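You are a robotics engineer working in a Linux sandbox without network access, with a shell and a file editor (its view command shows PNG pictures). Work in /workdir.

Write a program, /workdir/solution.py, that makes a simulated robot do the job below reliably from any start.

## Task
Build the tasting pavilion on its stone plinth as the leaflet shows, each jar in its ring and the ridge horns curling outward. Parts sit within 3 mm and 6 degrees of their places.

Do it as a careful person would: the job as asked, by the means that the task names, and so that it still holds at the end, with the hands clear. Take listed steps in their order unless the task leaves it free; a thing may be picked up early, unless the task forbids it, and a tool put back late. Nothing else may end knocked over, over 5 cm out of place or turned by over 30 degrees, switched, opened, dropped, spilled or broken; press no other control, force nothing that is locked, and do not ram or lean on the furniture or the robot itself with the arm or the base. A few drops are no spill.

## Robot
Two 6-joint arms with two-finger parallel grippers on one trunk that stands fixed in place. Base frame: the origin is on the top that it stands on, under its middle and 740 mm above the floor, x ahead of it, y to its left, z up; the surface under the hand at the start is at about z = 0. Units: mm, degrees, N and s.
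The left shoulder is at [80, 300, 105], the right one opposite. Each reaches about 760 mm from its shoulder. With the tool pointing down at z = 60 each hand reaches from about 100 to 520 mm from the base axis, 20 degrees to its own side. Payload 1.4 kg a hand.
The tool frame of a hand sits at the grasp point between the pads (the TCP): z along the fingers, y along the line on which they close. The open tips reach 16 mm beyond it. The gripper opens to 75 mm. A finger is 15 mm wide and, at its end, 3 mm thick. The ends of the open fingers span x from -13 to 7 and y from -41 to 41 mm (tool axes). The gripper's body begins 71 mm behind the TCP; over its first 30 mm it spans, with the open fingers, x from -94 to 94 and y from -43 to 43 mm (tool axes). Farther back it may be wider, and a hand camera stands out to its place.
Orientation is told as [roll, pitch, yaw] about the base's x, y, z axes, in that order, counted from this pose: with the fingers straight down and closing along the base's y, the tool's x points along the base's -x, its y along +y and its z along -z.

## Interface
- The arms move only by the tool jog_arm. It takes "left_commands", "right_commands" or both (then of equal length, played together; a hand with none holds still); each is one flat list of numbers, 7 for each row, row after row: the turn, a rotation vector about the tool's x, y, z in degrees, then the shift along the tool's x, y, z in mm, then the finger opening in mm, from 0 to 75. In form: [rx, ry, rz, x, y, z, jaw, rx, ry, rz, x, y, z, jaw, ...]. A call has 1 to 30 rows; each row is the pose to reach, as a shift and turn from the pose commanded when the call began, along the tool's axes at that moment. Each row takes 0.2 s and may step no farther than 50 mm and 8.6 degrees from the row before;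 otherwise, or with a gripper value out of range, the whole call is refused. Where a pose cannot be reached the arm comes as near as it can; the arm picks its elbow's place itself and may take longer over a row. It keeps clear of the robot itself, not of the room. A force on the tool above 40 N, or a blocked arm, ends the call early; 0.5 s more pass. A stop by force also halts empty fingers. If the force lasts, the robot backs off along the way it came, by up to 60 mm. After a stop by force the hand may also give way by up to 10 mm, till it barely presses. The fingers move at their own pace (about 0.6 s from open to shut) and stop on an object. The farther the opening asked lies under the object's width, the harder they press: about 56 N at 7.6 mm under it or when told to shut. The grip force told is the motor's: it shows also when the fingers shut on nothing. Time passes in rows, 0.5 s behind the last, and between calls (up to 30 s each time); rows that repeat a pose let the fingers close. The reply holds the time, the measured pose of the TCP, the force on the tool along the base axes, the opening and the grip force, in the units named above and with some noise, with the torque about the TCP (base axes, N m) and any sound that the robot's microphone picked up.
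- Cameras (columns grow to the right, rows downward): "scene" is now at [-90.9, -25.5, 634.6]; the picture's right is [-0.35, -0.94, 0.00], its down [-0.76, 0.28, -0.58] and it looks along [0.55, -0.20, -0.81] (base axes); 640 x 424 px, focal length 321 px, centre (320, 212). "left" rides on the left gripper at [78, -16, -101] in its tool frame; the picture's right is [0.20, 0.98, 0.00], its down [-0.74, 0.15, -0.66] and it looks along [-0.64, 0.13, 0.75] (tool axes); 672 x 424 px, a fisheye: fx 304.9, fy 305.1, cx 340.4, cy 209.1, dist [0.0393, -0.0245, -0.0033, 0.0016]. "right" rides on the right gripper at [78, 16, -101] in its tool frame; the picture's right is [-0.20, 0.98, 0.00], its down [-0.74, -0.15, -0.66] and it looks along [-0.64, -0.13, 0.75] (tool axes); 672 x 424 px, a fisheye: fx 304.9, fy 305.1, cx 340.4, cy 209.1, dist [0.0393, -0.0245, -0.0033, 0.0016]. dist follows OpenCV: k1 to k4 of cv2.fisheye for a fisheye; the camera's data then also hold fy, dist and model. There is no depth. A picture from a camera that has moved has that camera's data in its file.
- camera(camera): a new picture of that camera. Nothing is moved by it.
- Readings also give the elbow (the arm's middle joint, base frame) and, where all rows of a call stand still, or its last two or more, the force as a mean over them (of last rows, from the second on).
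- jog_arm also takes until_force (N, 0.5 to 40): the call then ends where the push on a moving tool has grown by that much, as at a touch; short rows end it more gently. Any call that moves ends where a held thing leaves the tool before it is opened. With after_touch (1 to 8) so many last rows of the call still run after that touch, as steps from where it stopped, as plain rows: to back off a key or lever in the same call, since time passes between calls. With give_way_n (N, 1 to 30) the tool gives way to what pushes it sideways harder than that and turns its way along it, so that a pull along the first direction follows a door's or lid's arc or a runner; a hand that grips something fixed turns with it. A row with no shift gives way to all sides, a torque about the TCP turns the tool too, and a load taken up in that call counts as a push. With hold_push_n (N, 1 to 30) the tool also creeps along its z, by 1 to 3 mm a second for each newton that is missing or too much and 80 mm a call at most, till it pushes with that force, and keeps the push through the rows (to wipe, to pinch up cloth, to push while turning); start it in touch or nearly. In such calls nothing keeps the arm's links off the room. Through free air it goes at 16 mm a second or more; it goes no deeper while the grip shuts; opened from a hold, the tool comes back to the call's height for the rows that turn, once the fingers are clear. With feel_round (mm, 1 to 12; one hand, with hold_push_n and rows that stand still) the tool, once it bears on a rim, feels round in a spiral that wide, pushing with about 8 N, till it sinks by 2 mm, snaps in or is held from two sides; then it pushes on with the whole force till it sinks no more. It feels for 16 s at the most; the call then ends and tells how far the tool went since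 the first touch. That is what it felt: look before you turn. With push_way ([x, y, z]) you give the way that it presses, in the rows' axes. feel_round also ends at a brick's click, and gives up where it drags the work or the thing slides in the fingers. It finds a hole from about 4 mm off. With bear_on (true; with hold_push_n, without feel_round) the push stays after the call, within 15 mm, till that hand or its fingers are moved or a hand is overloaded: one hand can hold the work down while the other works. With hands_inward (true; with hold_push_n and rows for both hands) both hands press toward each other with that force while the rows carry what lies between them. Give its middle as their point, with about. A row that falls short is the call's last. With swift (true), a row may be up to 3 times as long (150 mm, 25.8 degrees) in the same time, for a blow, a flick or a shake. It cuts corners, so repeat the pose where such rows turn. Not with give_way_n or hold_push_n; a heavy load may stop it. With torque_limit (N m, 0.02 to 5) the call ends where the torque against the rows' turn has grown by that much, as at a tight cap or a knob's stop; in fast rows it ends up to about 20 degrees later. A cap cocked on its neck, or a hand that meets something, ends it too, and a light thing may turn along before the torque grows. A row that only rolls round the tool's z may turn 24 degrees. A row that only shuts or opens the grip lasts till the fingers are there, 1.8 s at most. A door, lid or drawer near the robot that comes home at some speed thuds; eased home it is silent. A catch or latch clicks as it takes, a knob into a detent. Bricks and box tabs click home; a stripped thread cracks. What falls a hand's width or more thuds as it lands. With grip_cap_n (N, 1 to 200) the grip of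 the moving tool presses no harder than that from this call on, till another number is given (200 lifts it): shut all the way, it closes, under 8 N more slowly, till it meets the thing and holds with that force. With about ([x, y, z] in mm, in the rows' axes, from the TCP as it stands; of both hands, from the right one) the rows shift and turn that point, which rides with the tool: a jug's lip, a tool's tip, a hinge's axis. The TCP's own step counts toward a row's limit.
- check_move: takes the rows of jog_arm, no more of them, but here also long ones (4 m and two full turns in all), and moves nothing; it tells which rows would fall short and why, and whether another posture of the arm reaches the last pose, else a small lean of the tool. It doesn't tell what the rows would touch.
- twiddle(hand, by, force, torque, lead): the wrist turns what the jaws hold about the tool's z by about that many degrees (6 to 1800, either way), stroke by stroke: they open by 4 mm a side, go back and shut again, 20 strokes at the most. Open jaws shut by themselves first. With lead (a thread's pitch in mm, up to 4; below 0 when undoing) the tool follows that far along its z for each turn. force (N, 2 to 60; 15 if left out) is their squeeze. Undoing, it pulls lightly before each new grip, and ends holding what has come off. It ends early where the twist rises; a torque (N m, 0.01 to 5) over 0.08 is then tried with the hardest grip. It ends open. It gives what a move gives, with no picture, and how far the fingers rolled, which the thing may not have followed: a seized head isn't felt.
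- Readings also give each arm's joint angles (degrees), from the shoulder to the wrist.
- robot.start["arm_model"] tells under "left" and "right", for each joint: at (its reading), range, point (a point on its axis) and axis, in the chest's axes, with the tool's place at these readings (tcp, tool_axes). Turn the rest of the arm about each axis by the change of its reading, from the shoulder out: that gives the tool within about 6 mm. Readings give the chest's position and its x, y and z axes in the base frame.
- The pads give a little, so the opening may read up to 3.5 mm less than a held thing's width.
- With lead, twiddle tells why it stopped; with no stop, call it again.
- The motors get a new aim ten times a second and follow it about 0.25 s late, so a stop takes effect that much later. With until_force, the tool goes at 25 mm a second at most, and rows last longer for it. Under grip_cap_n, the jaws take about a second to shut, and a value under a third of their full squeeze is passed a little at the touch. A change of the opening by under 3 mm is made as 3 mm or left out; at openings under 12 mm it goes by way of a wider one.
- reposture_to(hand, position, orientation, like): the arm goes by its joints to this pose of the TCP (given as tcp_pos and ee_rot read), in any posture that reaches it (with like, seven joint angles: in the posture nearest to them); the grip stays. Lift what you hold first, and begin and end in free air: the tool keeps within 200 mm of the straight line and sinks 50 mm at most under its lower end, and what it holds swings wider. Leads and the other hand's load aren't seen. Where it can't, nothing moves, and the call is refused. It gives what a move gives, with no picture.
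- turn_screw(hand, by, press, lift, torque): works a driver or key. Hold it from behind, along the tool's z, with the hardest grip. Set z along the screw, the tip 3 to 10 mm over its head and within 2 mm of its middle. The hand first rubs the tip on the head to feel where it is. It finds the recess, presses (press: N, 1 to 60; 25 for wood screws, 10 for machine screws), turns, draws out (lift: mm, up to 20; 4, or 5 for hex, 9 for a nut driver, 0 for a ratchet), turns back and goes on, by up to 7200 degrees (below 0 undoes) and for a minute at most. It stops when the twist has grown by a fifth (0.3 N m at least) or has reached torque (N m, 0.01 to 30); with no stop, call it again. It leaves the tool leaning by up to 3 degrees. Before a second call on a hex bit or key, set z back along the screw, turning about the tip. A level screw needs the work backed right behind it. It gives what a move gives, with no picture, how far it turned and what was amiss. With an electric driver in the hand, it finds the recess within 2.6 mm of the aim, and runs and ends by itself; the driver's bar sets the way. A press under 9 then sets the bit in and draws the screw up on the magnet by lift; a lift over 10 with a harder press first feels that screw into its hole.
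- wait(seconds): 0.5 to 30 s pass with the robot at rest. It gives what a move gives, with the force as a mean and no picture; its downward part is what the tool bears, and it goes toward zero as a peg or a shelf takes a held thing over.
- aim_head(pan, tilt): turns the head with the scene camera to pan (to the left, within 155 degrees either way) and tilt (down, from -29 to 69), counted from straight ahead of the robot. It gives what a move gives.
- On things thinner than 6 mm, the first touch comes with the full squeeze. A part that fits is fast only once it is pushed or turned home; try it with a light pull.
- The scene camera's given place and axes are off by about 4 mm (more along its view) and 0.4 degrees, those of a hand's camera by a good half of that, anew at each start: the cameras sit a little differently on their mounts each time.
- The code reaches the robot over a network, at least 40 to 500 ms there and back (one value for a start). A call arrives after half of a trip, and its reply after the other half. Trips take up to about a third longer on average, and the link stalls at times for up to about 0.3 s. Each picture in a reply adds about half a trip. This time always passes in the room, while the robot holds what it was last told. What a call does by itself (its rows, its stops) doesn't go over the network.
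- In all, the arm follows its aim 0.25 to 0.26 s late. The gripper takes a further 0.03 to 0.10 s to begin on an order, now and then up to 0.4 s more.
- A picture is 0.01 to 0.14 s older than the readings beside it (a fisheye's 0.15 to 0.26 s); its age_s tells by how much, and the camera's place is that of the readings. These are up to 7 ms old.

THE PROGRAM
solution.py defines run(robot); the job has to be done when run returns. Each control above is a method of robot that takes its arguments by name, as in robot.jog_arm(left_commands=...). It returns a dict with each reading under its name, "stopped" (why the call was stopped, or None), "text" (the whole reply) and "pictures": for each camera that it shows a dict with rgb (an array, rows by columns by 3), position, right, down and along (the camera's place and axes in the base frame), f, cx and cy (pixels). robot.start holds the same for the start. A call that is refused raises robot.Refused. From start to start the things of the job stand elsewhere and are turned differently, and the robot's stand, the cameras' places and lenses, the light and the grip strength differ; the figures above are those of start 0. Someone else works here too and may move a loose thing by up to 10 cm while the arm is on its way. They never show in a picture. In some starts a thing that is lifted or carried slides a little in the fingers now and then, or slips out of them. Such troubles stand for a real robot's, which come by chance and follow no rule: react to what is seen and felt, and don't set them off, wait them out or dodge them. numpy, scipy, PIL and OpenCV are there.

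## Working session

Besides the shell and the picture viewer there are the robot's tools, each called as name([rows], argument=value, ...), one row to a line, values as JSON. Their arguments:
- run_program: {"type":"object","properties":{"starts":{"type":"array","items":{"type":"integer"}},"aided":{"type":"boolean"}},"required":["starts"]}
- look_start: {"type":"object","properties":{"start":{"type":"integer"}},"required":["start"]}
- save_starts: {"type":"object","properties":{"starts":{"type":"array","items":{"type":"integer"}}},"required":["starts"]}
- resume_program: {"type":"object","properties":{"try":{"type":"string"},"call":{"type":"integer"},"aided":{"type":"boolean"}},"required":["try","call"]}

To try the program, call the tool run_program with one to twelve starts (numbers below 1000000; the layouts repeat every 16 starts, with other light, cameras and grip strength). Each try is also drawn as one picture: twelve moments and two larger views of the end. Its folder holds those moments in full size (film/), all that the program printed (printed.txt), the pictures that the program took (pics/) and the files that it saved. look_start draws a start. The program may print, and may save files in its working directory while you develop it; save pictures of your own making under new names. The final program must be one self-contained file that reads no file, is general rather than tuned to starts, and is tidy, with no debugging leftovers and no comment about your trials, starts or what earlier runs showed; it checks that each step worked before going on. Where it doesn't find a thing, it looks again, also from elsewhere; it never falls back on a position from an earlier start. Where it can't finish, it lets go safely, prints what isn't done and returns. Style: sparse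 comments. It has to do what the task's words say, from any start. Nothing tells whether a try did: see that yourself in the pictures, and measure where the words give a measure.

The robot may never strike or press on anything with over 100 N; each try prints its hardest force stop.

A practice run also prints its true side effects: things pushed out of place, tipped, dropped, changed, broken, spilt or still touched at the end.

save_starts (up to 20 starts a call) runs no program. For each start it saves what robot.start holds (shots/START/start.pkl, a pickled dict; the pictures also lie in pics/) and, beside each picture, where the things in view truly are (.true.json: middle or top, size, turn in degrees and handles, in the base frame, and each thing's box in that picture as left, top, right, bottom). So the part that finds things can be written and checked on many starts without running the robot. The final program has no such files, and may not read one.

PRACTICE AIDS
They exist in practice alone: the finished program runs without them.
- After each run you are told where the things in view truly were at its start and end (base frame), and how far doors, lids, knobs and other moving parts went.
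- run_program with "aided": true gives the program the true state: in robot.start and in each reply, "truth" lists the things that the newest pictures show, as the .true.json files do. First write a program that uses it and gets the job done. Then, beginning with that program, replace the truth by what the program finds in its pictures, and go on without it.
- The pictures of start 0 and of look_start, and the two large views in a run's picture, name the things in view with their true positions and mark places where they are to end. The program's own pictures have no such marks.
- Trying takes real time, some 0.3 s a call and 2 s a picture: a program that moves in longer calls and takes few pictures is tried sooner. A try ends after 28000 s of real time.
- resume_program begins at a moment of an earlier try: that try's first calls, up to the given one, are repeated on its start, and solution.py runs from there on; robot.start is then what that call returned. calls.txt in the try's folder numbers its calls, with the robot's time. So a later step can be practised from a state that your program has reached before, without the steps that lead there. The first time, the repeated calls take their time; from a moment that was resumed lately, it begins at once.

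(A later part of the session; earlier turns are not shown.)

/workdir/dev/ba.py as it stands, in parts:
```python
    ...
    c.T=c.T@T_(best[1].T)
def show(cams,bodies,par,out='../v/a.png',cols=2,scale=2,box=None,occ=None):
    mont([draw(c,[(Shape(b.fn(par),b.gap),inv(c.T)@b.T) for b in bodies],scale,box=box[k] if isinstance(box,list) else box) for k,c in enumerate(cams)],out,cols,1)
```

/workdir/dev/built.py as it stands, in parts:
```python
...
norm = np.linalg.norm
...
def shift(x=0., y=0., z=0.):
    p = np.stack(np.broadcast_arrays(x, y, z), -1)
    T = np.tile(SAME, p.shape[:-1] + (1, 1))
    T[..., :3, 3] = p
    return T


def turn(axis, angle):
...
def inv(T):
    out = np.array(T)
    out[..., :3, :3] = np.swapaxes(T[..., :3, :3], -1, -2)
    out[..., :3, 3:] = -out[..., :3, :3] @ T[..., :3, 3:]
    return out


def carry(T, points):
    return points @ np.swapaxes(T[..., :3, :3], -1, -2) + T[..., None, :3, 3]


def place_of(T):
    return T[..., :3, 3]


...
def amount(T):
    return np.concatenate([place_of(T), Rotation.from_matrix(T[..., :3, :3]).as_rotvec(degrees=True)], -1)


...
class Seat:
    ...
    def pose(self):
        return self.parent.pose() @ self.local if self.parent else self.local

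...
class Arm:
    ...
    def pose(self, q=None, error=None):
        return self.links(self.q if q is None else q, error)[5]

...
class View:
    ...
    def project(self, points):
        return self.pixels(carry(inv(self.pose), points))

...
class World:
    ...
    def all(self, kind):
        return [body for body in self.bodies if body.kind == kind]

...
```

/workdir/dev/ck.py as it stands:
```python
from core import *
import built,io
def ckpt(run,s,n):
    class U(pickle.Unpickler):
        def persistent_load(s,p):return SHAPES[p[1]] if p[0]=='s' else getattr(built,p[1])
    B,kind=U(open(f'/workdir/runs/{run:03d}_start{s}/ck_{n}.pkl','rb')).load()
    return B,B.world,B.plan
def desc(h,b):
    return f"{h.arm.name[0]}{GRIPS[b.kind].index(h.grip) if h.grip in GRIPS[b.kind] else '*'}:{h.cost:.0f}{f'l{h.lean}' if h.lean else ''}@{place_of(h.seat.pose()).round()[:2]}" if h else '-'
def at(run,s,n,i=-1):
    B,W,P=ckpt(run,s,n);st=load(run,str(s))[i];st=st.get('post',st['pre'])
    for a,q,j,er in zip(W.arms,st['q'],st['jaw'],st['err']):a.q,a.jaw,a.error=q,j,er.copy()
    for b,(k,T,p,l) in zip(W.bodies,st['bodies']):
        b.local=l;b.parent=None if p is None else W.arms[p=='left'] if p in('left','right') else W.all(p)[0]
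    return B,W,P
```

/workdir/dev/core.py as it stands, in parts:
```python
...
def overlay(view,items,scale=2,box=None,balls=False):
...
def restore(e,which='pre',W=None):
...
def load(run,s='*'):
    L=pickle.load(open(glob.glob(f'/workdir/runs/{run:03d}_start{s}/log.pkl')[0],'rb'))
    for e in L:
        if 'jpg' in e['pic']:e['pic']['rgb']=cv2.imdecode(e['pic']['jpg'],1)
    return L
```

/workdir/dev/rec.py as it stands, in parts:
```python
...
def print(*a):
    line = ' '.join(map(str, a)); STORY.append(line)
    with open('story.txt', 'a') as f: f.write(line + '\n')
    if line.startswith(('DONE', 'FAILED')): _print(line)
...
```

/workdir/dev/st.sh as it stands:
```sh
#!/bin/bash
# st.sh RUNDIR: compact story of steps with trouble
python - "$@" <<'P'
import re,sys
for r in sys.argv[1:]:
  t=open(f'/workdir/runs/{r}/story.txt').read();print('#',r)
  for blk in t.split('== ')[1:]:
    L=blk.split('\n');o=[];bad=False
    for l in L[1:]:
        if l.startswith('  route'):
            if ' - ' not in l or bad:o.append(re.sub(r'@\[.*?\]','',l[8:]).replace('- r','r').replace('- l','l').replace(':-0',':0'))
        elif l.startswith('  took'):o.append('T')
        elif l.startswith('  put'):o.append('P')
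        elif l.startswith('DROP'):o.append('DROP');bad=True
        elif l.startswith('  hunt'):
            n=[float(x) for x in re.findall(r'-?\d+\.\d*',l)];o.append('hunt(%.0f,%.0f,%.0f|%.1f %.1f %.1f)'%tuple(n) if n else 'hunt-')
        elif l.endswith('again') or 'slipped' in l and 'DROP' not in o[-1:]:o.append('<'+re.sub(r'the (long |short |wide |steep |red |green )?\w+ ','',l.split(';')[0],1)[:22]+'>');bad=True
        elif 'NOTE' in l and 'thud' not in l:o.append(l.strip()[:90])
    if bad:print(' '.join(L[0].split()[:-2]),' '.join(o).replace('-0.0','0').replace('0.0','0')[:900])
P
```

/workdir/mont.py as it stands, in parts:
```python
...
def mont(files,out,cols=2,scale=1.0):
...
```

run_program(starts=[83,23,29,25,26,28])

```text
start 83: the program ran to its end; ended at 2493 s after 838 calls; force stops 0; side effects: none; picture: runs/022_start83/film.png
truly, at the start (base frame, mm): teak post middle [178.0, 86.0, 79.0], turned -72.0 degrees; teak post middle [197.0, 29.0, 79.0], turned -72.0 degrees; teak post middle [215.0, -28.0, 79.0], turned -72.0 degrees; teak post middle [233.0, -85.0, 79.0], turned -72.0 degrees; jam tasting jar middle [413.0, -427.0, 32.0], turned 136.0 degrees; choco tasting jar middle [539.0, -323.0, 32.0], turned -171.0 degrees; long beam middle [172.0, 191.0, 6.0], turned -154.0 degrees; long beam middle [339.0, 35.0, 6.0], turned -92.0 degrees; short beam middle [380.0, -54.0, 6.0], turned 88.0 degrees; short beam middle [455.0, -297.0, 6.0], turned -78.0 degrees; wide roof middle [225.0, -656.0, 31.0], turned 137.0 degrees; steep roof middle [463.0, -597.0, 37.0], turned 52.0 degrees; ridge horn middle [174.0, -63.0, 27.0], turned -72.0 degrees; ridge horn middle [190.0, -115.0, 27.0], turned -72.0 degrees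; tasting sign middle [137.0, 41.0, 35.0], turned -72.0 degrees; stone plinth middle [257.0, -300.0, 21.0], turned -90.0 degrees
truly, at the end (base frame, mm): teak post middle [222.0, -230.0, 89.0], turned 180.0 degrees; teak post middle [222.0, -370.0, 89.0], turned 90.0 degrees; teak post middle [318.0, -230.0, 89.0], turned -90.0 degrees; teak post middle [318.0, -370.0, 89.0], turned -90.0 degrees; jam tasting jar middle [271.0, -273.0, 52.0], turned 138.0 degrees; choco tasting jar middle [269.0, -327.0, 52.0], turned 132.0 degrees; long beam middle [222.0, -300.0, 141.0], turned 90.0 degrees; long beam middle [318.0, -300.0, 141.0], turned 90.0 degrees; short beam middle [270.0, -229.0, 153.0], turned 0.0 degrees; short beam middle [270.0, -370.0, 153.0], turned 0.0 degrees; wide roof middle [271.0, -301.0, 168.0], turned -90.0 degrees; steep roof middle [271.0, -301.0, 224.0], turned 91.0 degrees; ridge horn middle [271.0, -330.0, 266.0], turned -89.0 degrees; ridge horn middle [271.0, -272.0, 266.0], turned 91.0 degrees; tasting sign middle [178.0, -299.0, 45.0], turned -90.0 degrees
DONE 838 1833.2 2684 ['Stopped: the sign would not go into its place. Not done: sign.']

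start 23: the program ran to its end; ended at 1626 s after 687 calls; force stops 0; side effects: none; picture: runs/022_start23/film.png
truly, at the start (base frame, mm): teak post middle [307.0, 142.0, 79.0], turned -89.0 degrees; teak post middle [308.0, 82.0, 79.0], turned -89.0 degrees; teak post middle [309.0, 22.0, 79.0], turned -89.0 degrees; teak post middle [310.0, -38.0, 79.0], turned -89.0 degrees; jam tasting jar middle [550.0, -585.0, 32.0], turned 60.0 degrees; choco tasting jar middle [393.0, -639.0, 32.0], turned 21.0 degrees; long beam middle [364.0, -5.0, 6.0], turned -86.0 degrees; long beam middle [423.0, -21.0, 6.0], turned -89.0 degrees; short beam middle [473.0, -45.0, 6.0], turned -101.0 degrees; short beam middle [524.0, 9.0, 6.0], turned 89.0 degrees; wide roof middle [234.0, -629.0, 31.0], turned 0.0 degrees; steep roof middle [546.0, -342.0, 37.0], turned 36.0 degrees; ridge horn middle [260.0, 0.0, 27.0], turned -89.0 degrees; ridge horn middle [261.0, -55.0, 27.0], turned -89.0 degrees; tasting sign middle [254.0, 110.0, 35.0], turned -89.0 degrees; stone plinth middle [307.0, -300.0, 21.0], turned -90.0 degrees
truly, at the end (base frame, mm): teak post middle [272.0, -230.0, 89.0], turned 180.0 degrees; teak post middle [272.0, -370.0, 89.0], turned 180.0 degrees; teak post middle [368.0, -230.0, 89.0], turned -180.0 degrees; teak post middle [368.0, -370.0, 89.0], turned -90.0 degrees; jam tasting jar middle [319.0, -272.0, 52.0], turned 78.0 degrees; choco tasting jar middle [320.0, -326.0, 52.0], turned 82.0 degrees; long beam middle [368.0, -300.0, 141.0], turned 90.0 degrees; long beam middle [272.0, -299.0, 141.0], turned 90.0 degrees; short beam middle [321.0, -370.0, 153.0], turned 180.0 degrees; short beam middle [321.0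, -230.0, 153.0], turned 0.0 degrees; wide roof middle [320.0, -300.0, 168.0], turned 90.0 degrees; steep roof middle [321.0, -300.0, 224.0], turned 90.0 degrees; ridge horn middle [321.0, -330.0, 266.0], turned -85.0 degrees; ridge horn middle [321.0, -271.0, 266.0], turned 92.0 degrees; tasting sign middle [225.0, -299.0, 45.0], turned -90.0 degrees
DONE 687 1625.0 1568 ['The pavilion is built.']

start 29: the program ran to its end; ended at 1444 s after 670 calls; force stops 0; side effects: none; picture: runs/022_start29/film.png
truly, at the start (base frame, mm): teak post middle [285.0, 125.0, 79.0], turned -91.0 degrees; teak post middle [285.0, 65.0, 79.0], turned -91.0 degrees; teak post middle [284.0, 5.0, 79.0], turned -91.0 degrees; teak post middle [283.0, -55.0, 79.0], turned -91.0 degrees; jam tasting jar middle [482.0, -523.0, 32.0], turned 82.0 degrees; choco tasting jar middle [620.0, -355.0, 32.0], turned 72.0 degrees; long beam middle [347.0, -3.0, 6.0], turned -92.0 degrees; long beam middle [145.0, 43.0, 6.0], turned -115.0 degrees; short beam middle [434.0, 48.0, 6.0], turned 128.0 degrees; short beam middle [488.0, -113.0, 6.0], turned -102.0 degrees; wide roof middle [208.0, -578.0, 31.0], turned 1.0 degrees; steep roof middle [572.0, -669.0, 37.0], turned -100.0 degrees; ridge horn middle [234.0, -15.0, 27.0], turned -91.0 degrees; ridge horn middle [233.0, -70.0, 27.0], turned -91.0 degrees; tasting sign middle [232.0, 96.0, 35.0], turned -91.0 degrees; stone plinth middle [307.0, -300.0, 21.0], turned -90.0 degrees
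truly, at the end (base frame, mm): teak post middle [272.0, -230.0, 89.0], turned -180.0 degrees; teak post middle [272.0, -370.0, 89.0], turned 180.0 degrees; teak post middle [368.0, -230.0, 89.0], turned -180.0 degrees; jam tasting jar middle [319.0, -272.0, 52.0], turned 119.0 degrees; choco tasting jar middle [321.0, -327.0, 52.0], turned 89.0 degrees; long beam middle [272.0, -299.0, 141.0], turned 90.0 degrees; long beam middle [368.0, -300.0, 141.0], turned 90.0 degrees; wide roof middle [321.0, -300.0, 168.0], turned 90.0 degrees; steep roof middle [321.0, -300.0, 224.0], turned -90.0 degrees; ridge horn middle [321.0, -270.0, 266.0], turned 93.0 degrees; ridge horn middle [321.0, -330.0, 266.0], turned -88.0 degrees; tasting sign middle [225.0, -299.0, 45.0], turned -90.0 degrees
DONE 670 1443.2 1466 ['The pavilion is built.']

start 25: the program ran to its end; ended at 1552 s after 672 calls; force stops 0; side effects: none; picture: runs/022_start25/film.png
truly, at the start (base frame, mm): teak post middle [251.0, 180.0, 79.0], turned -110.0 degrees; teak post middle [231.0, 124.0, 79.0], turned -110.0 degrees; teak post middle [211.0, 67.0, 79.0], turned -110.0 degrees; teak post middle [191.0, 11.0, 79.0], turned -110.0 degrees; jam tasting jar middle [433.0, -509.0, 32.0], turned 42.0 degrees; choco tasting jar middle [413.0, -413.0, 32.0], turned 22.0 degrees; long beam middle [308.0, 122.0, 6.0], turned -91.0 degrees; long beam middle [354.0, 50.0, 6.0], turned -94.0 degrees; short beam middle [397.0, 127.0, 6.0], turned -89.0 degrees; short beam middle [454.0, 3.0, 6.0], turned 94.0 degrees; wide roof middle [231.0, -523.0, 31.0], turned -100.0 degrees; steep roof middle [469.0, -256.0, 37.0], turned -141.0 degrees; ridge horn middle [157.0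, 65.0, 27.0], turned -110.0 degrees; ridge horn middle [138.0, 13.0, 27.0], turned -110.0 degrees; tasting sign middle [191.0, 170.0, 35.0], turned -110.0 degrees; stone plinth middle [257.0, -200.0, 21.0], turned -90.0 degrees
truly, at the end (base frame, mm): teak post middle [222.0, -130.0, 89.0], turned -180.0 degrees; teak post middle [222.0, -270.0, 89.0], turned 180.0 degrees; teak post middle [318.0, -130.0, 89.0], turned 180.0 degrees; teak post middle [318.0, -270.0, 89.0], turned 180.0 degrees; jam tasting jar middle [270.0, -172.0, 52.0], turned 89.0 degrees; choco tasting jar middle [270.0, -227.0, 52.0], turned 100.0 degrees; long beam middle [222.0, -200.0, 141.0], turned -90.0 degrees; long beam middle [318.0, -200.0, 141.0], turned -90.0 degrees; wide roof middle [271.0, -199.0, 168.0], turned -90.0 degrees; steep roof middle [271.0, -198.0, 224.0], turned -90.0 degrees; ridge horn middle [271.0, -227.0, 266.0], turned -91.0 degrees; ridge horn middle [271.0, -169.0, 266.0], turned 89.0 degrees; tasting sign middle [175.0, -199.0, 45.0], turned -90.0 degrees
DONE 672 1551.1 1452 ['The pavilion is built.']

start 26: the program ran to its end; ended at 1499 s after 731 calls; force stops 0; side effects: none; picture: runs/022_start26/film.png
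truly, at the start (base frame, mm): teak post middle [290.0, 265.0, 79.0], turned -92.0 degrees; teak post middle [287.0, 205.0, 79.0], turned -92.0 degrees; teak post middle [285.0, 145.0, 79.0], turned -92.0 degrees; teak post middle [283.0, 85.0, 79.0], turned -92.0 degrees; jam tasting jar middle [469.0, -354.0, 32.0], turned 39.0 degrees; choco tasting jar middle [602.0, -529.0, 32.0], turned -80.0 degrees; long beam middle [350.0, 228.0, 6.0], turned -92.0 degrees; long beam middle [408.0, 194.0, 6.0], turned 94.0 degrees; short beam middle [454.0, 159.0, 6.0], turned -92.0 degrees; short beam middle [516.0, 66.0, 6.0], turned 105.0 degrees; wide roof middle [268.0, -465.0, 31.0], turned -3.0 degrees; steep roof middle [521.0, -248.0, 37.0], turned -109.0 degrees; ridge horn middle [235.0, 126.0, 27.0], turned -92.0 degrees; ridge horn middle [233.0, 71.0, 27.0], turned -92.0 degrees; tasting sign middle [236.0, 236.0, 35.0], turned -92.0 degrees; stone plinth middle [307.0, -150.0, 21.0], turned -90.0 degrees
truly, at the end (base frame, mm): teak post middle [272.0, -80.0, 89.0], turned 180.0 degrees; teak post middle [272.0, -220.0, 89.0], turned 180.0 degrees; teak post middle [368.0, -80.0, 89.0], turned 180.0 degrees; teak post middle [368.0, -220.0, 89.0], turned -180.0 degrees; jam tasting jar middle [320.0, -123.0, 52.0], turned 83.0 degrees; choco tasting jar middle [321.0, -177.0, 52.0], turned -33.0 degrees; long beam middle [271.0, -150.0, 141.0], turned -90.0 degrees; long beam middle [368.0, -150.0, 141.0], turned 90.0 degrees; short beam middle [320.0, -80.0, 153.0], turned 0.0 degrees; wide roof middle [321.0, -150.0, 168.0], turned 90.0 degrees; steep roof middle [321.0, -150.0, 224.0], turned 89.0 degrees; ridge horn middle [320.0, -179.0, 266.0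], turned -91.0 degrees; ridge horn middle [322.0, -121.0, 266.0], turned 85.0 degrees; tasting sign middle [225.0, -150.0, 45.0], turned -90.0 degrees
DONE 731 1499.1 1469 ['Not seen in place: sign']

start 28: the program ran to its end; ended at 1589 s after 780 calls; force stops 0; side effects: none; picture: runs/022_start28/film.png
truly, at the start (base frame, mm): teak post middle [257.0, 164.0, 79.0], turned -103.0 degrees; teak post middle [244.0, 106.0, 79.0], turned -103.0 degrees; teak post middle [231.0, 47.0, 79.0], turned -103.0 degrees; teak post middle [217.0, -12.0, 79.0], turned -103.0 degrees; jam tasting jar middle [400.0, -442.0, 32.0], turned 27.0 degrees; choco tasting jar middle [493.0, -413.0, 32.0], turned -129.0 degrees; long beam middle [421.0, 53.0, 6.0], turned -93.0 degrees; long beam middle [323.0, 283.0, 6.0], turned 157.0 degrees; short beam middle [542.0, 63.0, 6.0], turned -90.0 degrees; short beam middle [493.0, 130.0, 6.0], turned -90.0 degrees; wide roof middle [188.0, -603.0, 31.0], turned -65.0 degrees; steep roof middle [535.0, -305.0, 37.0], turned 56.0 degrees; ridge horn middle [177.0, 38.0, 27.0], turned -103.0 degrees; ridge horn middle [165.0, -16.0, 27.0], turned -103.0 degrees; tasting sign middle [199.0, 146.0, 35.0], turned -103.0 degrees; stone plinth middle [307.0, -200.0, 21.0], turned -90.0 degrees
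truly, at the end (base frame, mm): teak post middle [272.0, -130.0, 89.0], turned -180.0 degrees; teak post middle [272.0, -270.0, 89.0], turned -180.0 degrees; teak post middle [368.0, -130.0, 89.0], turned -180.0 degrees; jam tasting jar middle [321.0, -173.0, 52.0], turned 64.0 degrees; choco tasting jar middle [320.0, -226.0, 52.0], turned -64.0 degrees; wide roof middle [320.0, -200.0, 168.0], turned 90.0 degrees; steep roof middle [320.0, -200.0, 224.0], turned 90.0 degrees; ridge horn middle [321.0, -230.0, 266.0], turned -90.0 degrees; ridge horn middle [320.0, -171.0, 266.0], turned 90.0 degrees; tasting sign middle [226.0, -201.0, 45.0], turned -90.0 degrees
DONE 780 1589.0 1515 ['The pavilion is built.']
```

```bash
cd /workdir/dev && ./st.sh 022_start{83,23,29,25,26,28} | cut -c1-520; awk '/^== sign/{f=1} f' ../runs/022_start83/story.txt | grep -v "scene $" | awk '/put sign/{n++} n>=1' | sed -n 8,34p | cut -c1-140; tail -14 ../runs/022_start26/story.txt | grep -o "look [0-9]* n[0-9]* [a-z]*\|sign!*([^)]*)\|put.*\|==.*" | tr '\n' ' '
```

```text
# 022_start83
sign n793 <no way to bring the si> <no way to bring the si> <no way to move the sig> <no way to move the sig> <no way to move the sig> <no way to move the sig> <no way to move the sig> <no way to move the sig> <no way to move the sig> <no way to move the sig> <no way to move the sig> <no way to move the sig> <no way to move the sig> <no way to move the sig> <no way to move the sig> <no way to move the sig> <no way to move the sig> <no way to move the sig> <no way to move the sig> <no way to move the sig> <no way to
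# 022_start23
long beam n305 r27:0 r27:7l6 T NOTE 329 jog_arm None ["left hand out of reach, approached as far as the arm can: row 11 ( <fell short> r*:8l6 P
horn n508 r11:4 r11:4 <missed the horn> r12:4 r12:3 T r*:0 P
# 022_start29
# 022_start25
# 022_start26
# 022_start28
red jar n41 r2:-1 r2:-1 T NOTE 59 jog_arm stopped in row 4 (right hand): the held thing left the tool; the commanded <stopped in row 4 (righ> <has slipped from the f> r3:0 r3:0 T r*:-1 P
long beam n335 l31:5 l31:3 T <did not go in> l*:3 P
    look 250 n753 left sign(84,0.70,1.00,1.6) shor!(25,0.56,0.19,0.6)
  took sign 4.0 in hand [ 0.44  0.25 -0.14 -0.09  0.7  -0.11]
  route - l*:2l23@[ 179. -303.]
    look 251 n756 left plin(122,0.72,1.00,1.4) sign(84,0.71,1.00,0.4)
    look 252 n758 left plin(397,0.68,0.99,1.4) sign(85,0.69,1.00,0.2) gree!(27,0.69,0.15,0.7)
    look 253 n760 scene plin(59,0.72,0.80,3.9) sign!(1,0.00,0.00,0.0)
    look 254 n761 left plin(433,0.68,0.99,2.8) sign(84,0.70,1.00,0.1)
      off h11.5: side 0.96 up 13.43
      off h11.5: side 2.79 up 14.63
      off h11.5: side 1.68 up 9.69
      off h11.5: side 1.30 up 11.87
      off h11.5: side 1.56 up 15.05
      off h11.5: side 0.54 up 11.68
      off h5.3: side 0.79 up 5.13
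      off h-0.8: side 1.29 up 1.73
      off h0.0: side 1.29 up 1.73
      off h0.0: side 1.48 up 1.09
    look 255 n772 left plin(417,0.68,1.00,0.5) sign(67,0.72,1.00,0.1)
      off h0.0: side 1.69 up 1.36
      off h0.0: side 1.69 up 1.36
  release [1.69 1.36] [-0.7, -0.3, 1.4]
    look 256 n776 left plin(405,0.68,0.98,3.1) sign(79,0.50,0.97,2.2)
  put sign [0.73 0.07 0.02 0.25 0.38 4.49]
    look 258 n779 left wide(201,0.72,0.38,3.2) long!(0,0.00,0.00,0.0) long(27,0.67,0.76,0.6) shor!(0,0.00,0.00,0.0) shor!(0,0.00,0.00,0.0) s
    look 259 n785 left wide(188,0.71,0.74,3.5) long(22,0.72,0.99,1.2) long(32,0.64,1.00,2.0) shor!(0,0.00,0.00,0.0) shor(47,0.64,0.52,0.6) s
    look 260 n790 left wide(102,0.73,0.76,0.9) long!(0,0.00,0.00,0.0) long!(0,0.00,0.00,0.0) shor!(0,0.00,0.00,0.0) shor!(0,0.00,0.00,0.0) s
== sign n793 t1699 real1631
look 239 n698 scene look 240 n700 left sign(30,0.78,0.82,0.6) look 241 n705 right sign(115,0.71,0.80,1.3) look 242 n710 right sign!(0,0.00,0.00,0.0) look 243 n713 scene == horn n713 t1453 real1442 look 244 n716 right look 245 n717 scene look 246 n719 right sign!(0,0.00,0.00,0.0) look 247 n723 right sign(129,0.73,0.87,3.1) look 248 n728 right sign(9,0.55,1.00,2.4) look 249 n731 scene <stdin>:14: DeprecationWarning: 'count' is passed as positional argument
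```

```bash
cd /workdir/dev && sed -i "s/l.split(';')\[0\],1)/l.split(';')[0],count=1)/" st.sh; for s in 23 26; do awk '/^== horn/{f=1} /^== sign/{f=0} f' ../runs/022_start$s/story.txt | grep "route\|took\|put\|release" | cut -c1-120 | sed 's/  */ /g'; done; python - <<'E'
from ck import *
for s,idx in(('23',range(-60,0)),('26',range(-70,0))):
  L=load(22,s);last=None
  for i in idx:
    st=L[i].get('post',L[i]['pre']);R=[T for k,T,p,l in st['bodies'] if k=='steep roof'][0]
    o=[(p[0],)+tuple(int(v) for v in amount(inv(R@turn(Z,180*((inv(R)@T)[0,0]<0)))@T)[3:].round()) for k,T,p,l in st['bodies'] if k=='horn' and T is not None and T[2,3]>200 and norm((place_of(T)-place_of(R))[:2])<50]
    if o!=last:print(len(L)+i,L[i]['cam'][0],str(o).replace(',','').replace("'",''),end='; ');last=o
  print()
E
```

```text
 route r11:4@[263. 8.] r11:4@[ 327. -321.]
 route r12:4@[263. 8.] r12:3@[ 327. -321.]
 took horn 10.6 in hand [-1.13 0.3 1.08 -0.12 1.64 1.15]
 route - r*:0@[ 327. -321.]
 release [0.31 0.07] [-0.4, -0.4, 1.2]
 put horn [ 0.14 -0. 0.04 0.32 0.16 1.23]
 route r0:1@[278. -39.] r0:1@[274. 15.] r17:3@[274. 15.] r17:4@[ 326. -273.]
 took horn 7.2 in hand [-1.26 -0.06 -0.86 0.15 0.99 0.02]
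 route - r*:0@[275. 15.] r17:3@[275. 15.] r17:4@[ 326. -273.]
 release [0.41 0.31] [0.2, 0.8, 4.1]
 put horn [ 0.06 0.31 0.02 -0.13 0.01 1.22]
 route r18:5@[275. 15.] r18:3@[ 326. -273.]
 took horn 9.8 in hand [ 0.06 0.02 1.53 -1.5 -2.34 -1.15]
 route - r*:0@[ 326. -273.]
 release [ 0.53 -0.25] [-1.1, 1.7, 1.2]
 put horn [-0.12 -0.23 -0. 0.27 -0.33 -0.55]
 route r10:4@[230. 131.] r10:3@[ 316. -175.]
 took horn 10.4 in hand [ 0.6 0.76 -0.26 -1.99 -1.21 -0.76]
 route - r*:0@[ 317. -175.]
 release [ 0.37 -0.17] [-0.4, -0.7, 0.4]
 put horn [-0.22 -0.03 -0.03 0.31 0.07 -1.41]
 route l5:-0@[228. 78.] l5:-0@[229. 76.] l15:4@[229. 76.] l15:4@[ 316. -127.]
 took horn 7.2 in hand [ 0.83 0.06 -2.48 -0.32 -0.76 -0.02]
 route - l*:-0@[229. 76.] l15:4@[229. 76.] l15:4@[ 316. -127.]
 release [ 1.15 -0.06] [0.1, -0.1, 3.0]
 put horn [ 0.22 -0.5 0.11 0.19 -0.71 2.31]
 route l15:5@[229. 77.] l15:5@[ 317. -127.]
 took horn 10.4 in hand [ 0.43 -0.13 0.36 -0.44 -0.53 -1.73]
 route - l*:1@[ 315. -127.]
 release [2.05 0.54] [0.4, 1.2, -0.4]
 put horn [-0.4 -0.25 0.07 -0.13 0.03 -3.31]
176 r []; 187 r [(r -4 -6 1)]; 188 r [(r 0 0 0)]; 189 s [(r 0 0 -1)]; 191 l [(r -1 4 -1)]; 192 r [(r 1 0 0)]; 193 r [(s 0 0 1)]; 194 s [(s 0 0 2)]; 213 r [(r 0 1 -1) (s 0 0 5)]; 214 s [(r 0 0 0) (s 0 0 5)]; 215 r [(r 0 0 0) (s 1 0 5)]; 216 l [(r -1 -3 -4) (s 0 0 4)]; 217 r [(r 0 0 0) (s 0 0 5)]; 218 r [(s 0 0 -1) (s 1 0 5)]; 225 l [(s 0 0 2) (s 0 0 5)]; 230 l [(s 0 -1 2) (s 0 0 5)]; 232 l [(s 0 -1 2) (s 0 0 4)]; 234 l [(s -2 -4 2) (s 0 0 4)]; 235 s [(s -1 -3 3) (s 0 0 4)]; 
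180 r []; 195 r [(r 3 -8 0)]; 196 r [(r 0 0 0)]; 199 l [(r -2 2 -1)]; 200 r [(r 0 0 0)]; 201 r [(s 0 0 -1)]; 220 l [(s 0 0 0)]; 221 l [(l 0 1 0) (s 0 0 0)]; 222 s [(l 0 0 0) (s 0 0 0)]; 223 l [(l 0 0 0) (s 0 0 -1)]; 224 r [(l -2 -1 3) (s 0 0 0)]; 225 l [(l -2 -1 0) (s 0 0 -1)]; 226 l [(s 0 0 -3) (s 0 -1 -1)]; 240 l [(s 0 0 -5) (s 0 -1 -1)]; 242 r [(s 0 0 -5) (s 3 -3 2)]; 243 s [(s 0 0 -5) (s 3 -5 1)]; 244 r [(s 0 0 -5) (s 0 0 0)]; 246 r [(s 1 0 -4) (s 1 2 1)]; 248 r [(s 2 -1 -5) (s 1 1 2)]; 249 s [(s 1 -1 -5) (s 1 1 2)]; 
```

```bash
cd /workdir/dev && python - <<'E'
from ck import *
def crop(L,i,kind,R,n=0,S=260):
    W,v=restore(L[i],'post');b=W.all(kind)[n];m=carry(b.pose(),b.shape.middle[None])[0];u=v.project(m[None])[0];h,w=v.rgb.shape[:2]
    if v.fisheye:u=np.array([w-1,h-1])-u
    x,y=int(np.clip(u[0],R,w-R)),int(np.clip(u[1],R,h-R))
    im=overlay(v,[(b.shape,b.pose())],max(2,S//R//2+1),(x-R,y-R,x+R,y+R));im=cv2.resize(im,(S,S),interpolation=cv2.INTER_AREA);cv2.putText(im,str(i),(2,14),0,.5,(0,255,255),1);return im
open('crop.py','w').write('from ck import *\n'+__import__('inspect').getsource(crop) if 0 else '''from ck import *
def crop(L,i,kind,R,n=0,S=260):
    W,v=restore(L[i],'post');b=W.all(kind)[n];m=carry(b.pose(),b.shape.middle[None])[0];u=v.project(m[None])[0];h,w=v.rgb.shape[:2]
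    if v.fisheye:u=np.array([w-1,h-1])-u
    x,y=int(np.clip(u[0],R,w-R)),int(np.clip(u[1],R,h-R))
    im=overlay(v,[(b.shape,b.pose())],max(2,S//R//2+1),(x-R,y-R,x+R,y+R));im=cv2.resize(im,(S,S),interpolation=cv2.INTER_AREA);cv2.putText(im,str(i),(2,14),0,.5,(0,255,255),1);return im
''')
L=load(22,'83')
for i in range(254,len(L)):
    if i>266:break
    st=L[i].get('post',L[i]['pre']);d={k:T for k,T,p,l in st['bodies']};print(i,L[i]['cam'][0],amount(inv(d['plinth']@shift(-82.4,0,20))@d['sign']@turn(Z,180*(d['sign'][0,0]<0))).round(1))
mont([crop(L,i,'sign',80,0,320) for i in (255,256,259,263)],'../v/a.png',4)
E
```

```text
254 l [ -5.1  -0.1  17.1   0.3 -23.2   0.3]
255 l [  0.9  -1.5   6.5  -0.5 -22.9   0.1]
256 l [0.7 0.1 0.  0.3 0.4 4.5]
257 s [ 0.7  0.2 -0.   0.3  0.3  4.5]
258 l [ 0.7  0.2 -0.   0.3  0.3  4.5]
259 l [-0.   0.1  0.4  0.1  7.   0.2]
260 l [-0.   0.1  0.4  0.1  7.   0.2]
261 s [-0.3 -0.4 -0.2  0.3  6.7  0.3]
262 l [ 0.4 -1.  -0.2  0.4  6.6  0.3]
263 s [ 0.4 -1.  -0.2  0.4  6.6  0.3]
264 s [ 0.4 -1.  -0.2  0.4  6.6  0.3]
265 s [ 0.4 -1.  -0.2  0.4  6.6  0.3]
266 s [ 0.4 -1.  -0.2  0.4  6.6  0.3]
```

View /workdir/v/a.png

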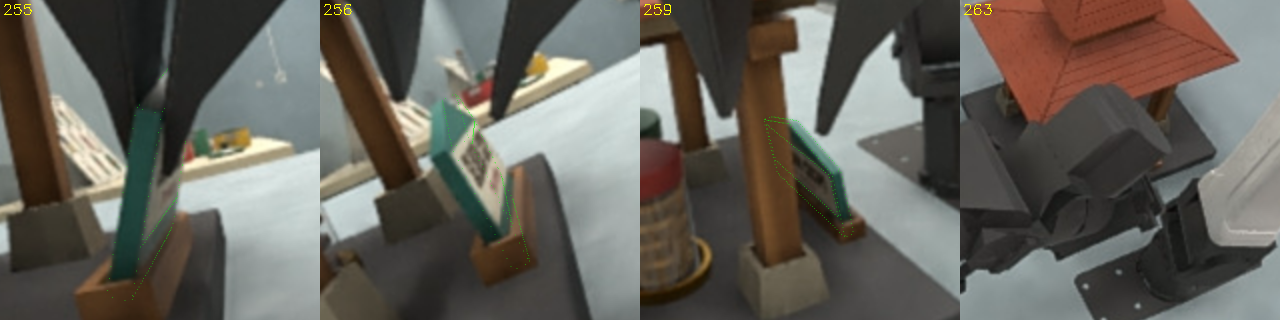

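```bash
cd /workdir && wc -l src/*.py && cat src/b_parts.py
```

```text
   211 src/a_geometry.py
   203 src/b_parts.py
   258 src/c_robot.py
   377 src/d_vision.py
   210 src/e_world.py
   347 src/f_plan.py
   124 src/g_act.py
   500 src/h_build.py
  2230 total
# ---------------------------------------------------------------- the kit

SLAB = 20.
HALL = 12.5
SOCKETS = [(HALL + i * 48, j * 70) for i in (1, -1) for j in (-1, 1)]
POST_SEATS = [shift(25, y, 10) for y in (-90, -30, 30, 90)]
HORN_SEATS = [shift(-25, y, 10) for y in (-100, -45)]
SIGN_SEAT = shift(-28, 60, 10)
RACKED = {'post': (POST_SEATS, 20), 'horn': (HORN_SEATS, 11), 'sign': ([SIGN_SEAT], 8)}
SHOULDER = 115.
EAVE, POCKET, RIDGE = 21.6, 49.1, 63.2


def cup(colour, outer, mouth, z, x=0., y=0., taper=0., solid=True):
    (a, b), (c, d), (foot, top) = outer, mouth, z
    rings = [(a + taper, b + taper, foot), (a, b, top), (c, d, top), (c - 2.5, d - 2.5, top - 3), (c - 2.5, d - 2.5, foot)]
    return Loft(colour, [rect(*ring, x, y) for ring in rings], False, (3, 4), solid)


def beam(colour, length, reach):
    holes = [Loft('hole', [circle(8.85, z, 0, y, 16) for z in (.09, 11.91)], False, solid=False)
             for y in (-reach, reach)]
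    return [Loft(colour, [rect(17.95, length, .1), rect(17.95, length, 11.9)])] + holes


def jar(colour):
    return [Loft(colour, [circle(44.2, 51.8), circle(44.2, 62.9)]),
            Loft('glass', [circle(43.4, 0), circle(43.4, 51.8)], plain=(0, 1))]


SHAPES = {name: Shape(lofts) for name, lofts in {
    'plinth': [Loft('stone', [rect(194.6, 249.5, 3), rect(194.6, 249.5, 19.25)]),
               cup('teak', (15.05, 100), (7.8, 93.2), (SLAB, 30.2), -82.4)]
    + [cup('sand', (26.2, 26.2), (19.35, 19.35), (SLAB, 42.2), x, y, 5.65) for x, y in SOCKETS]
    + [Loft('gold', [circle(d, z, HALL, y) for d, z in ((53.6, SLAB), (53.6, 27.1), (47.3, 27.1), (47.3, SLAB))], False)
       for y in (-27, 27)],
    'rack': [Loft('pine', [rect(89.4, 249.3, .5), rect(89.4, 249.3, 8.9)]),
             cup('pine', (18, 102.1), (7.8, 93.2), (10, 17.8), *SIGN_SEAT[:2, 3])]
    + [cup('pine', (30.1, 30.1), (19.9, 19.9), (10, 30), *T[:2, 3]) for T in POST_SEATS]
    + [cup('pine', (20.1, 20.1), (11.65, 11.65), (10, 21), *T[:2, 3]) for T in HORN_SEATS],
    'leaflet': [Loft('paper', [[(-96.5, y, 0), (42, y, 265), (96.5, y, 0)] for y in (-210, 210)])],
    'red jar': jar('red'),
    'green jar': jar('green'),
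    'post': [Loft('teak', [rect(16.1, 16.1, 0), rect(16.1, 16.1, SHOULDER)]),
             Loft('teak', [circle(d, z, n=12) for d, z in ((7.9, SHOULDER), (7.9, 134.5), (3.4, 138.6))], plain=(1,))],
    'long beam': beam('teak', 189.8, 70),
    'short beam': beam('pine', 145.7, 48),
    'wide roof': [Loft('tile', [rect(176, 223.8, EAVE), rect(176, 223.8, 24.8), rect(50.1, 92, 46.5)]),
                  Loft('teak', [rect(69, 113, 0), rect(75, 119, 6), rect(75, 119, EAVE)], plain=(2,)),
                  cup('teak', (50.1, 92), (29.8, 63.6), (46.5, 61.2), solid=False)]
    + [Loft(None, [rect(a, b, z, s * x, s * y) for z in (46, 61)])
       for a, b, x, y in ((10, 92, 20, 0), (50, 14, 0, 39)) for s in (-1, 1)],
    'steep roof': [Loft('tile', [rect(61.6, 103.8, 12.1), rect(61.6, 103.8, 15.2), rect(16, 66.5, 61.6)]),
                   Loft('teak', [rect(21, 55, 0), rect(25, 59, 3), rect(25, 59, 12.1)], plain=(2,)),
                   Loft('teak', [rect(16, 64, 61.6), rect(16, 64, 74.2)])]
    + [Loft('hole', [rect(11.6, 11.6, z, 0, y) for z in (74.21, 64)], False, (1,), False) for y in (-24, 24)],
    'horn': [Loft('gold', plate([(-4, 0), (4, 0), (4, 11), (6.1, 11), (6.1, 20), (-.8, 27.6), (-9.8, 32.8), (-16.3, 32),
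                                 (-8.6, 22), (-6.1, 11), (-4, 11)], 8))],
    'sign': [Loft('teal', plate([(-44.9, 0), (44.9, 0), (44.9, 37.8), (0, 50), (-44.9, 37.8)], 5)),
             Loft('paper', plate([(-42, 11), (42, 11), (42, 36), (-42, 36)], 5.2), solid=False)],
}.items()}


class Grip:
    """A pose of the tool on a part. From a grip that is askew, the part turns till it lies flat on the pads."""

    def __init__(self, pose, width, opening, cost=0., skew=SAME):
        self.pose, self.squared, self.width, self.opening, self.cost = pose @ skew, pose, width, opening, cost


PADS = shift(-2, 0, 8)


def pinch(pad, heading, tilt, width, gap, cost, frame=SAME):
    """A grip told by where the middle of the fingertips goes, in a frame on the part."""
    return Grip(frame @ shift(*pad) @ pointing(heading, tilt) @ inv(PADS), width, min(width + 2 * gap, 75.), cost)


def above(floor, tilt):
    """Height of the fingertips' middle at which their lowest corner just clears a floor."""
    return floor + 2 + 8 * np.cos(np.radians(tilt)) + (9 if tilt > 0 else 11) * abs(np.sin(np.radians(tilt)))


def beam_grips(offsets):
    """Across the beam's width, or across its height for one that has fallen on its side."""
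    on_side = shift(z=6) @ turn(Y, 90) @ shift(z=-9)
    return [pinch((0, y, above(0, tilt)), 90, tilt, 18, 8, abs(y) / 30 + abs(tilt - 12) / 14)
            for y in offsets for tilt in (-20, -10, 0, 10, 20, 28, 35, 44)
            ] + [pinch((0, 0, above(7, tilt)), 90, tilt, 12, 8, 5, on_side) for tilt in (0, 20)]


def horn_grip(side, tilt, depth=1., swap=1):
    """Across the horn: one pad flat on its sloping back, the other's lowest corner under its curl."""
    cos, sin = np.cos(np.radians(tilt)), np.sin(np.radians(tilt))
    pad = (side * (8 * cos - 6 * sin + depth), 10.3, 19 + 8 * sin + 6 * cos)
    return pinch(pad, 90 - 90 * side * swap, tilt * swap, 12, 6.5, 4 - swap + (1 - depth) / 2, turn(X, 35))


JAR_GRIPS = [pinch((0, 0, 50), 0, tilt, 44, 5, abs(tilt - 25) / 15) for tilt in (0, 15, 25, 35, 45, 52, 59)]
GRIPS = {
    'red jar': JAR_GRIPS,
    'green jar': JAR_GRIPS,
    'post': [pinch((3 * np.sin(np.radians(tilt)), 0, z), 0, tilt, 16, 9, abs(tilt - 35) / 15 + abs(z - 85) / 20)
             for z in (72, 85, 100) for tilt in (10, 22, 35, 45, 55, 65)]
    + [pinch((8 - above(0, tilt - 90), 0, z), 0, tilt, 16, 9, 5) for z in (72, 95) for tilt in (56, 65, 78, 90)],
    'long beam': beam_grips((-70, -50, -25, 0, 25, 50, 70)),
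    'short beam': beam_grips((-45, -22, 0, 22, 45)),
    'wide roof': [pinch((0, 39.2, above(49, tilt)), heading, tilt, 14, 8, abs(tilt - 24) / 10)
                  for heading in (0, 180) for tilt in (20, 24, 28)]
    + [pinch((0, 0, above(46, tilt)), 90, tilt, 50, 8, abs(tilt - 10) / 15) for tilt in (0, 15, 28, 38, 48)],
    'steep roof': [pinch((0, 0, above(60, tilt)), 0, tilt, 65, 5, abs(tilt - 35) / 20) for tilt in (20, 35, 42, 50, 58, 66)]
    + [pinch((0, y, above(59, tilt)), 90, tilt, 16, 9, abs(tilt - 15) / 20 + abs(y) / 8)
       for y in (0, 20) for tilt in (-15, 0, 7, 15, 30, 45, 58)],
    'horn': [pinch((0, -3, above(13, tilt)), heading, tilt, 8, 6, abs(tilt - 15) / 20)
             for heading in (90, -90) for tilt in (0, 15, 30, 42)]
    + [horn_grip(side, tilt) for side in (1, -1) for tilt in (25, 35, 42, 48, 54, 62)]
    + [horn_grip(side, tilt, 1.2 - 13 * np.cos(np.radians(tilt))) for side in (1, -1) for tilt in (55, 62, 68, 76, 90)]
    + [horn_grip(side, tilt, 1.2 - 17 * np.cos(np.radians(tilt)), -1) for side in (1, -1) for tilt in (50, 70, 90)],
    'sign': [pinch((0, y, above(26 - abs(y) / 5, tilt)), 90, tilt, 5, 7, abs(tilt - 10) / 20 + abs(y) / 25)
             for y in (-37, -28, 0, 30) for tilt in (-45, -30, -15, 0, 15, 28, 40, 46, 52)],
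}
# Pairs of faces: a frame whose y runs from one to the other, the width, and the x and z that a fingertip may have.
ACROSS, UPRIGHT = turn(Z, 90), turn(Z, 90) @ turn(X, 90)
FACES = {
    'jar': [(SAME, 44, (-7, 7), (25, 58))],
    'post': [(SAME, 16, (-7, 7), (20, 105))],
    'long beam': [(ACROSS, 18, (-70, 70), (0, 12)), (shift(z=6) @ UPRIGHT, 12, (-55, 55), (-8, 8))],
    'short beam': [(ACROSS, 18, (-55, 55), (0, 12)), (shift(z=6) @ UPRIGHT, 12, (-35, 35), (-8, 8))],
    'wide roof': [(ACROSS, 50, (-15, 15), (55, 61))],
    'steep roof': [(SAME, 65, (-7, 7), (62, 74)), (ACROSS, 16, (-25, 25), (66, 74))],
    'horn': [(ACROSS, 8, (-11, 5), (15, 29)), (ACROSS, 8, (-5, 5), (1, 15)), (SAME, 8, (-11, 11), (-2, 6)),
             (turn(X, 35) @ shift(y=10.3), 12, (-11, 11), (18, 29)),
             (turn(X, 107) @ shift(y=16.5), 35, (-11, 11), (-4, 4))],
    'sign': [(ACROSS, 5, (-40, 40), (10, 38)), (shift(z=25) @ UPRIGHT, 50, (-5, 5), (-13, 13))],
}
# How often a part fits onto itself in a full turn, and how far it may be tipped while it is carried.
FOLDS = {'red jar': 24, 'green jar': 24, 'post': 4, 'horn': 1}
TIPPING = {'red jar': 35, 'green jar': 35, 'wide roof': 30}
FLAT = turn(Y, 90)
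SKID = motion([0, 2.3, -6.2, 14.5, 0, 0])
LYING = {'horn': [FLAT, turn(X, 180) @ FLAT, SAME, turn(X, 69), turn(X, -90)], 'post': [FLAT], 'sign': [SAME, turn(X, 90), FLAT],
         'red jar': [FLAT], 'green jar': [FLAT], 'long beam': [FLAT], 'short beam': [FLAT]}


def rests(kind):
    """The ways in which a thing can lie on the table, each with the range of turns that look different."""
    shape, out = SHAPES[kind], []
    if kind not in RACKED:
        out.append((SAME, {'leaflet': (-45, 45), 'plinth': (0, 360), 'rack': (0, 360)}.get(kind, (0, 360 // FOLDS.get(kind, 2)))))
    for T in LYING.get(kind, ()):
        middle, floor = carry(T, shape.middle[None])[0], carry(T, shape.corners)[:, 2].min()
        out.append((shift(-middle[0], -middle[1], -floor) @ T, (0, 180 if 'beam' in kind else 360)))
    return out


class Seat:
    """A place for a part, left by lifting it by `depth`. It may lean toward the robot on the way."""

    def __init__(self, parent, local, depth, leans=(0,), cost=0.):
        self.parent, self.local, self.depth, self.leans = parent, local, depth, leans
        self.rest, self.cost = self, cost

    def pose(self):
        return self.parent.pose() @ self.local if self.parent else self.local

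    def way(self, lean, heights):
        """Poses of the part at these heights above where it is let go."""
        heights, T = np.asarray(heights, float), self.pose()
        axes = (self.parent.pose() if self.parent else SAME) * (1, 1, 1, 0) + shift(*place_of(T)) * (0, 0, 0, 1)
        return axes @ shift(z=heights) @ turn(Y, -lean * np.clip(heights / self.depth, 0, 1)) @ inv(axes) @ T

    def last(self, lean, tool, opening):
        """Where the open hand is before it draws back; `tool` is its pose on the part."""
        return self.pose() @ tool


class Slot(Seat):
    """The eave leaves no room for an upright hand: the part goes in leaning, then a finger sets it upright."""

    def way(self, lean, heights):
        return self.pose() @ shift(.9, 0, 5) @ turn(Y, -lean) @ shift(z=heights)

    def last(self, lean, tool, opening):
        tips = carry(tool, np.array([[-6, 0, 14], [6, 0, 14]]))[:, 2].min()
        lean = lean + 11
        across = opening / 2 * np.cos(np.radians(lean)) - 2.5
        return self.pose() @ shift(across, 0, tips + 5) @ turn(Y, -lean) @ shift(z=-tips) @ tool


class Tipple(Seat):
    """A part that is held by its top and bottom is let go on an edge, leaning so far that it lies down."""

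    def __init__(self, rest, local, hinge):
        super().__init__(None, local, 12, (45,), 4.)
        self.rest, self.hinge = rest, hinge

    def way(self, lean, heights):
        return self.hinge @ shift(z=np.add(heights, 1.5)) @ turn(Y, -lean) @ inv(self.hinge) @ self.local

    def last(self, lean, tool, opening):
        return self.hinge @ shift(22) @ inv(self.hinge) @ self.way(lean, 0.) @ tool
```

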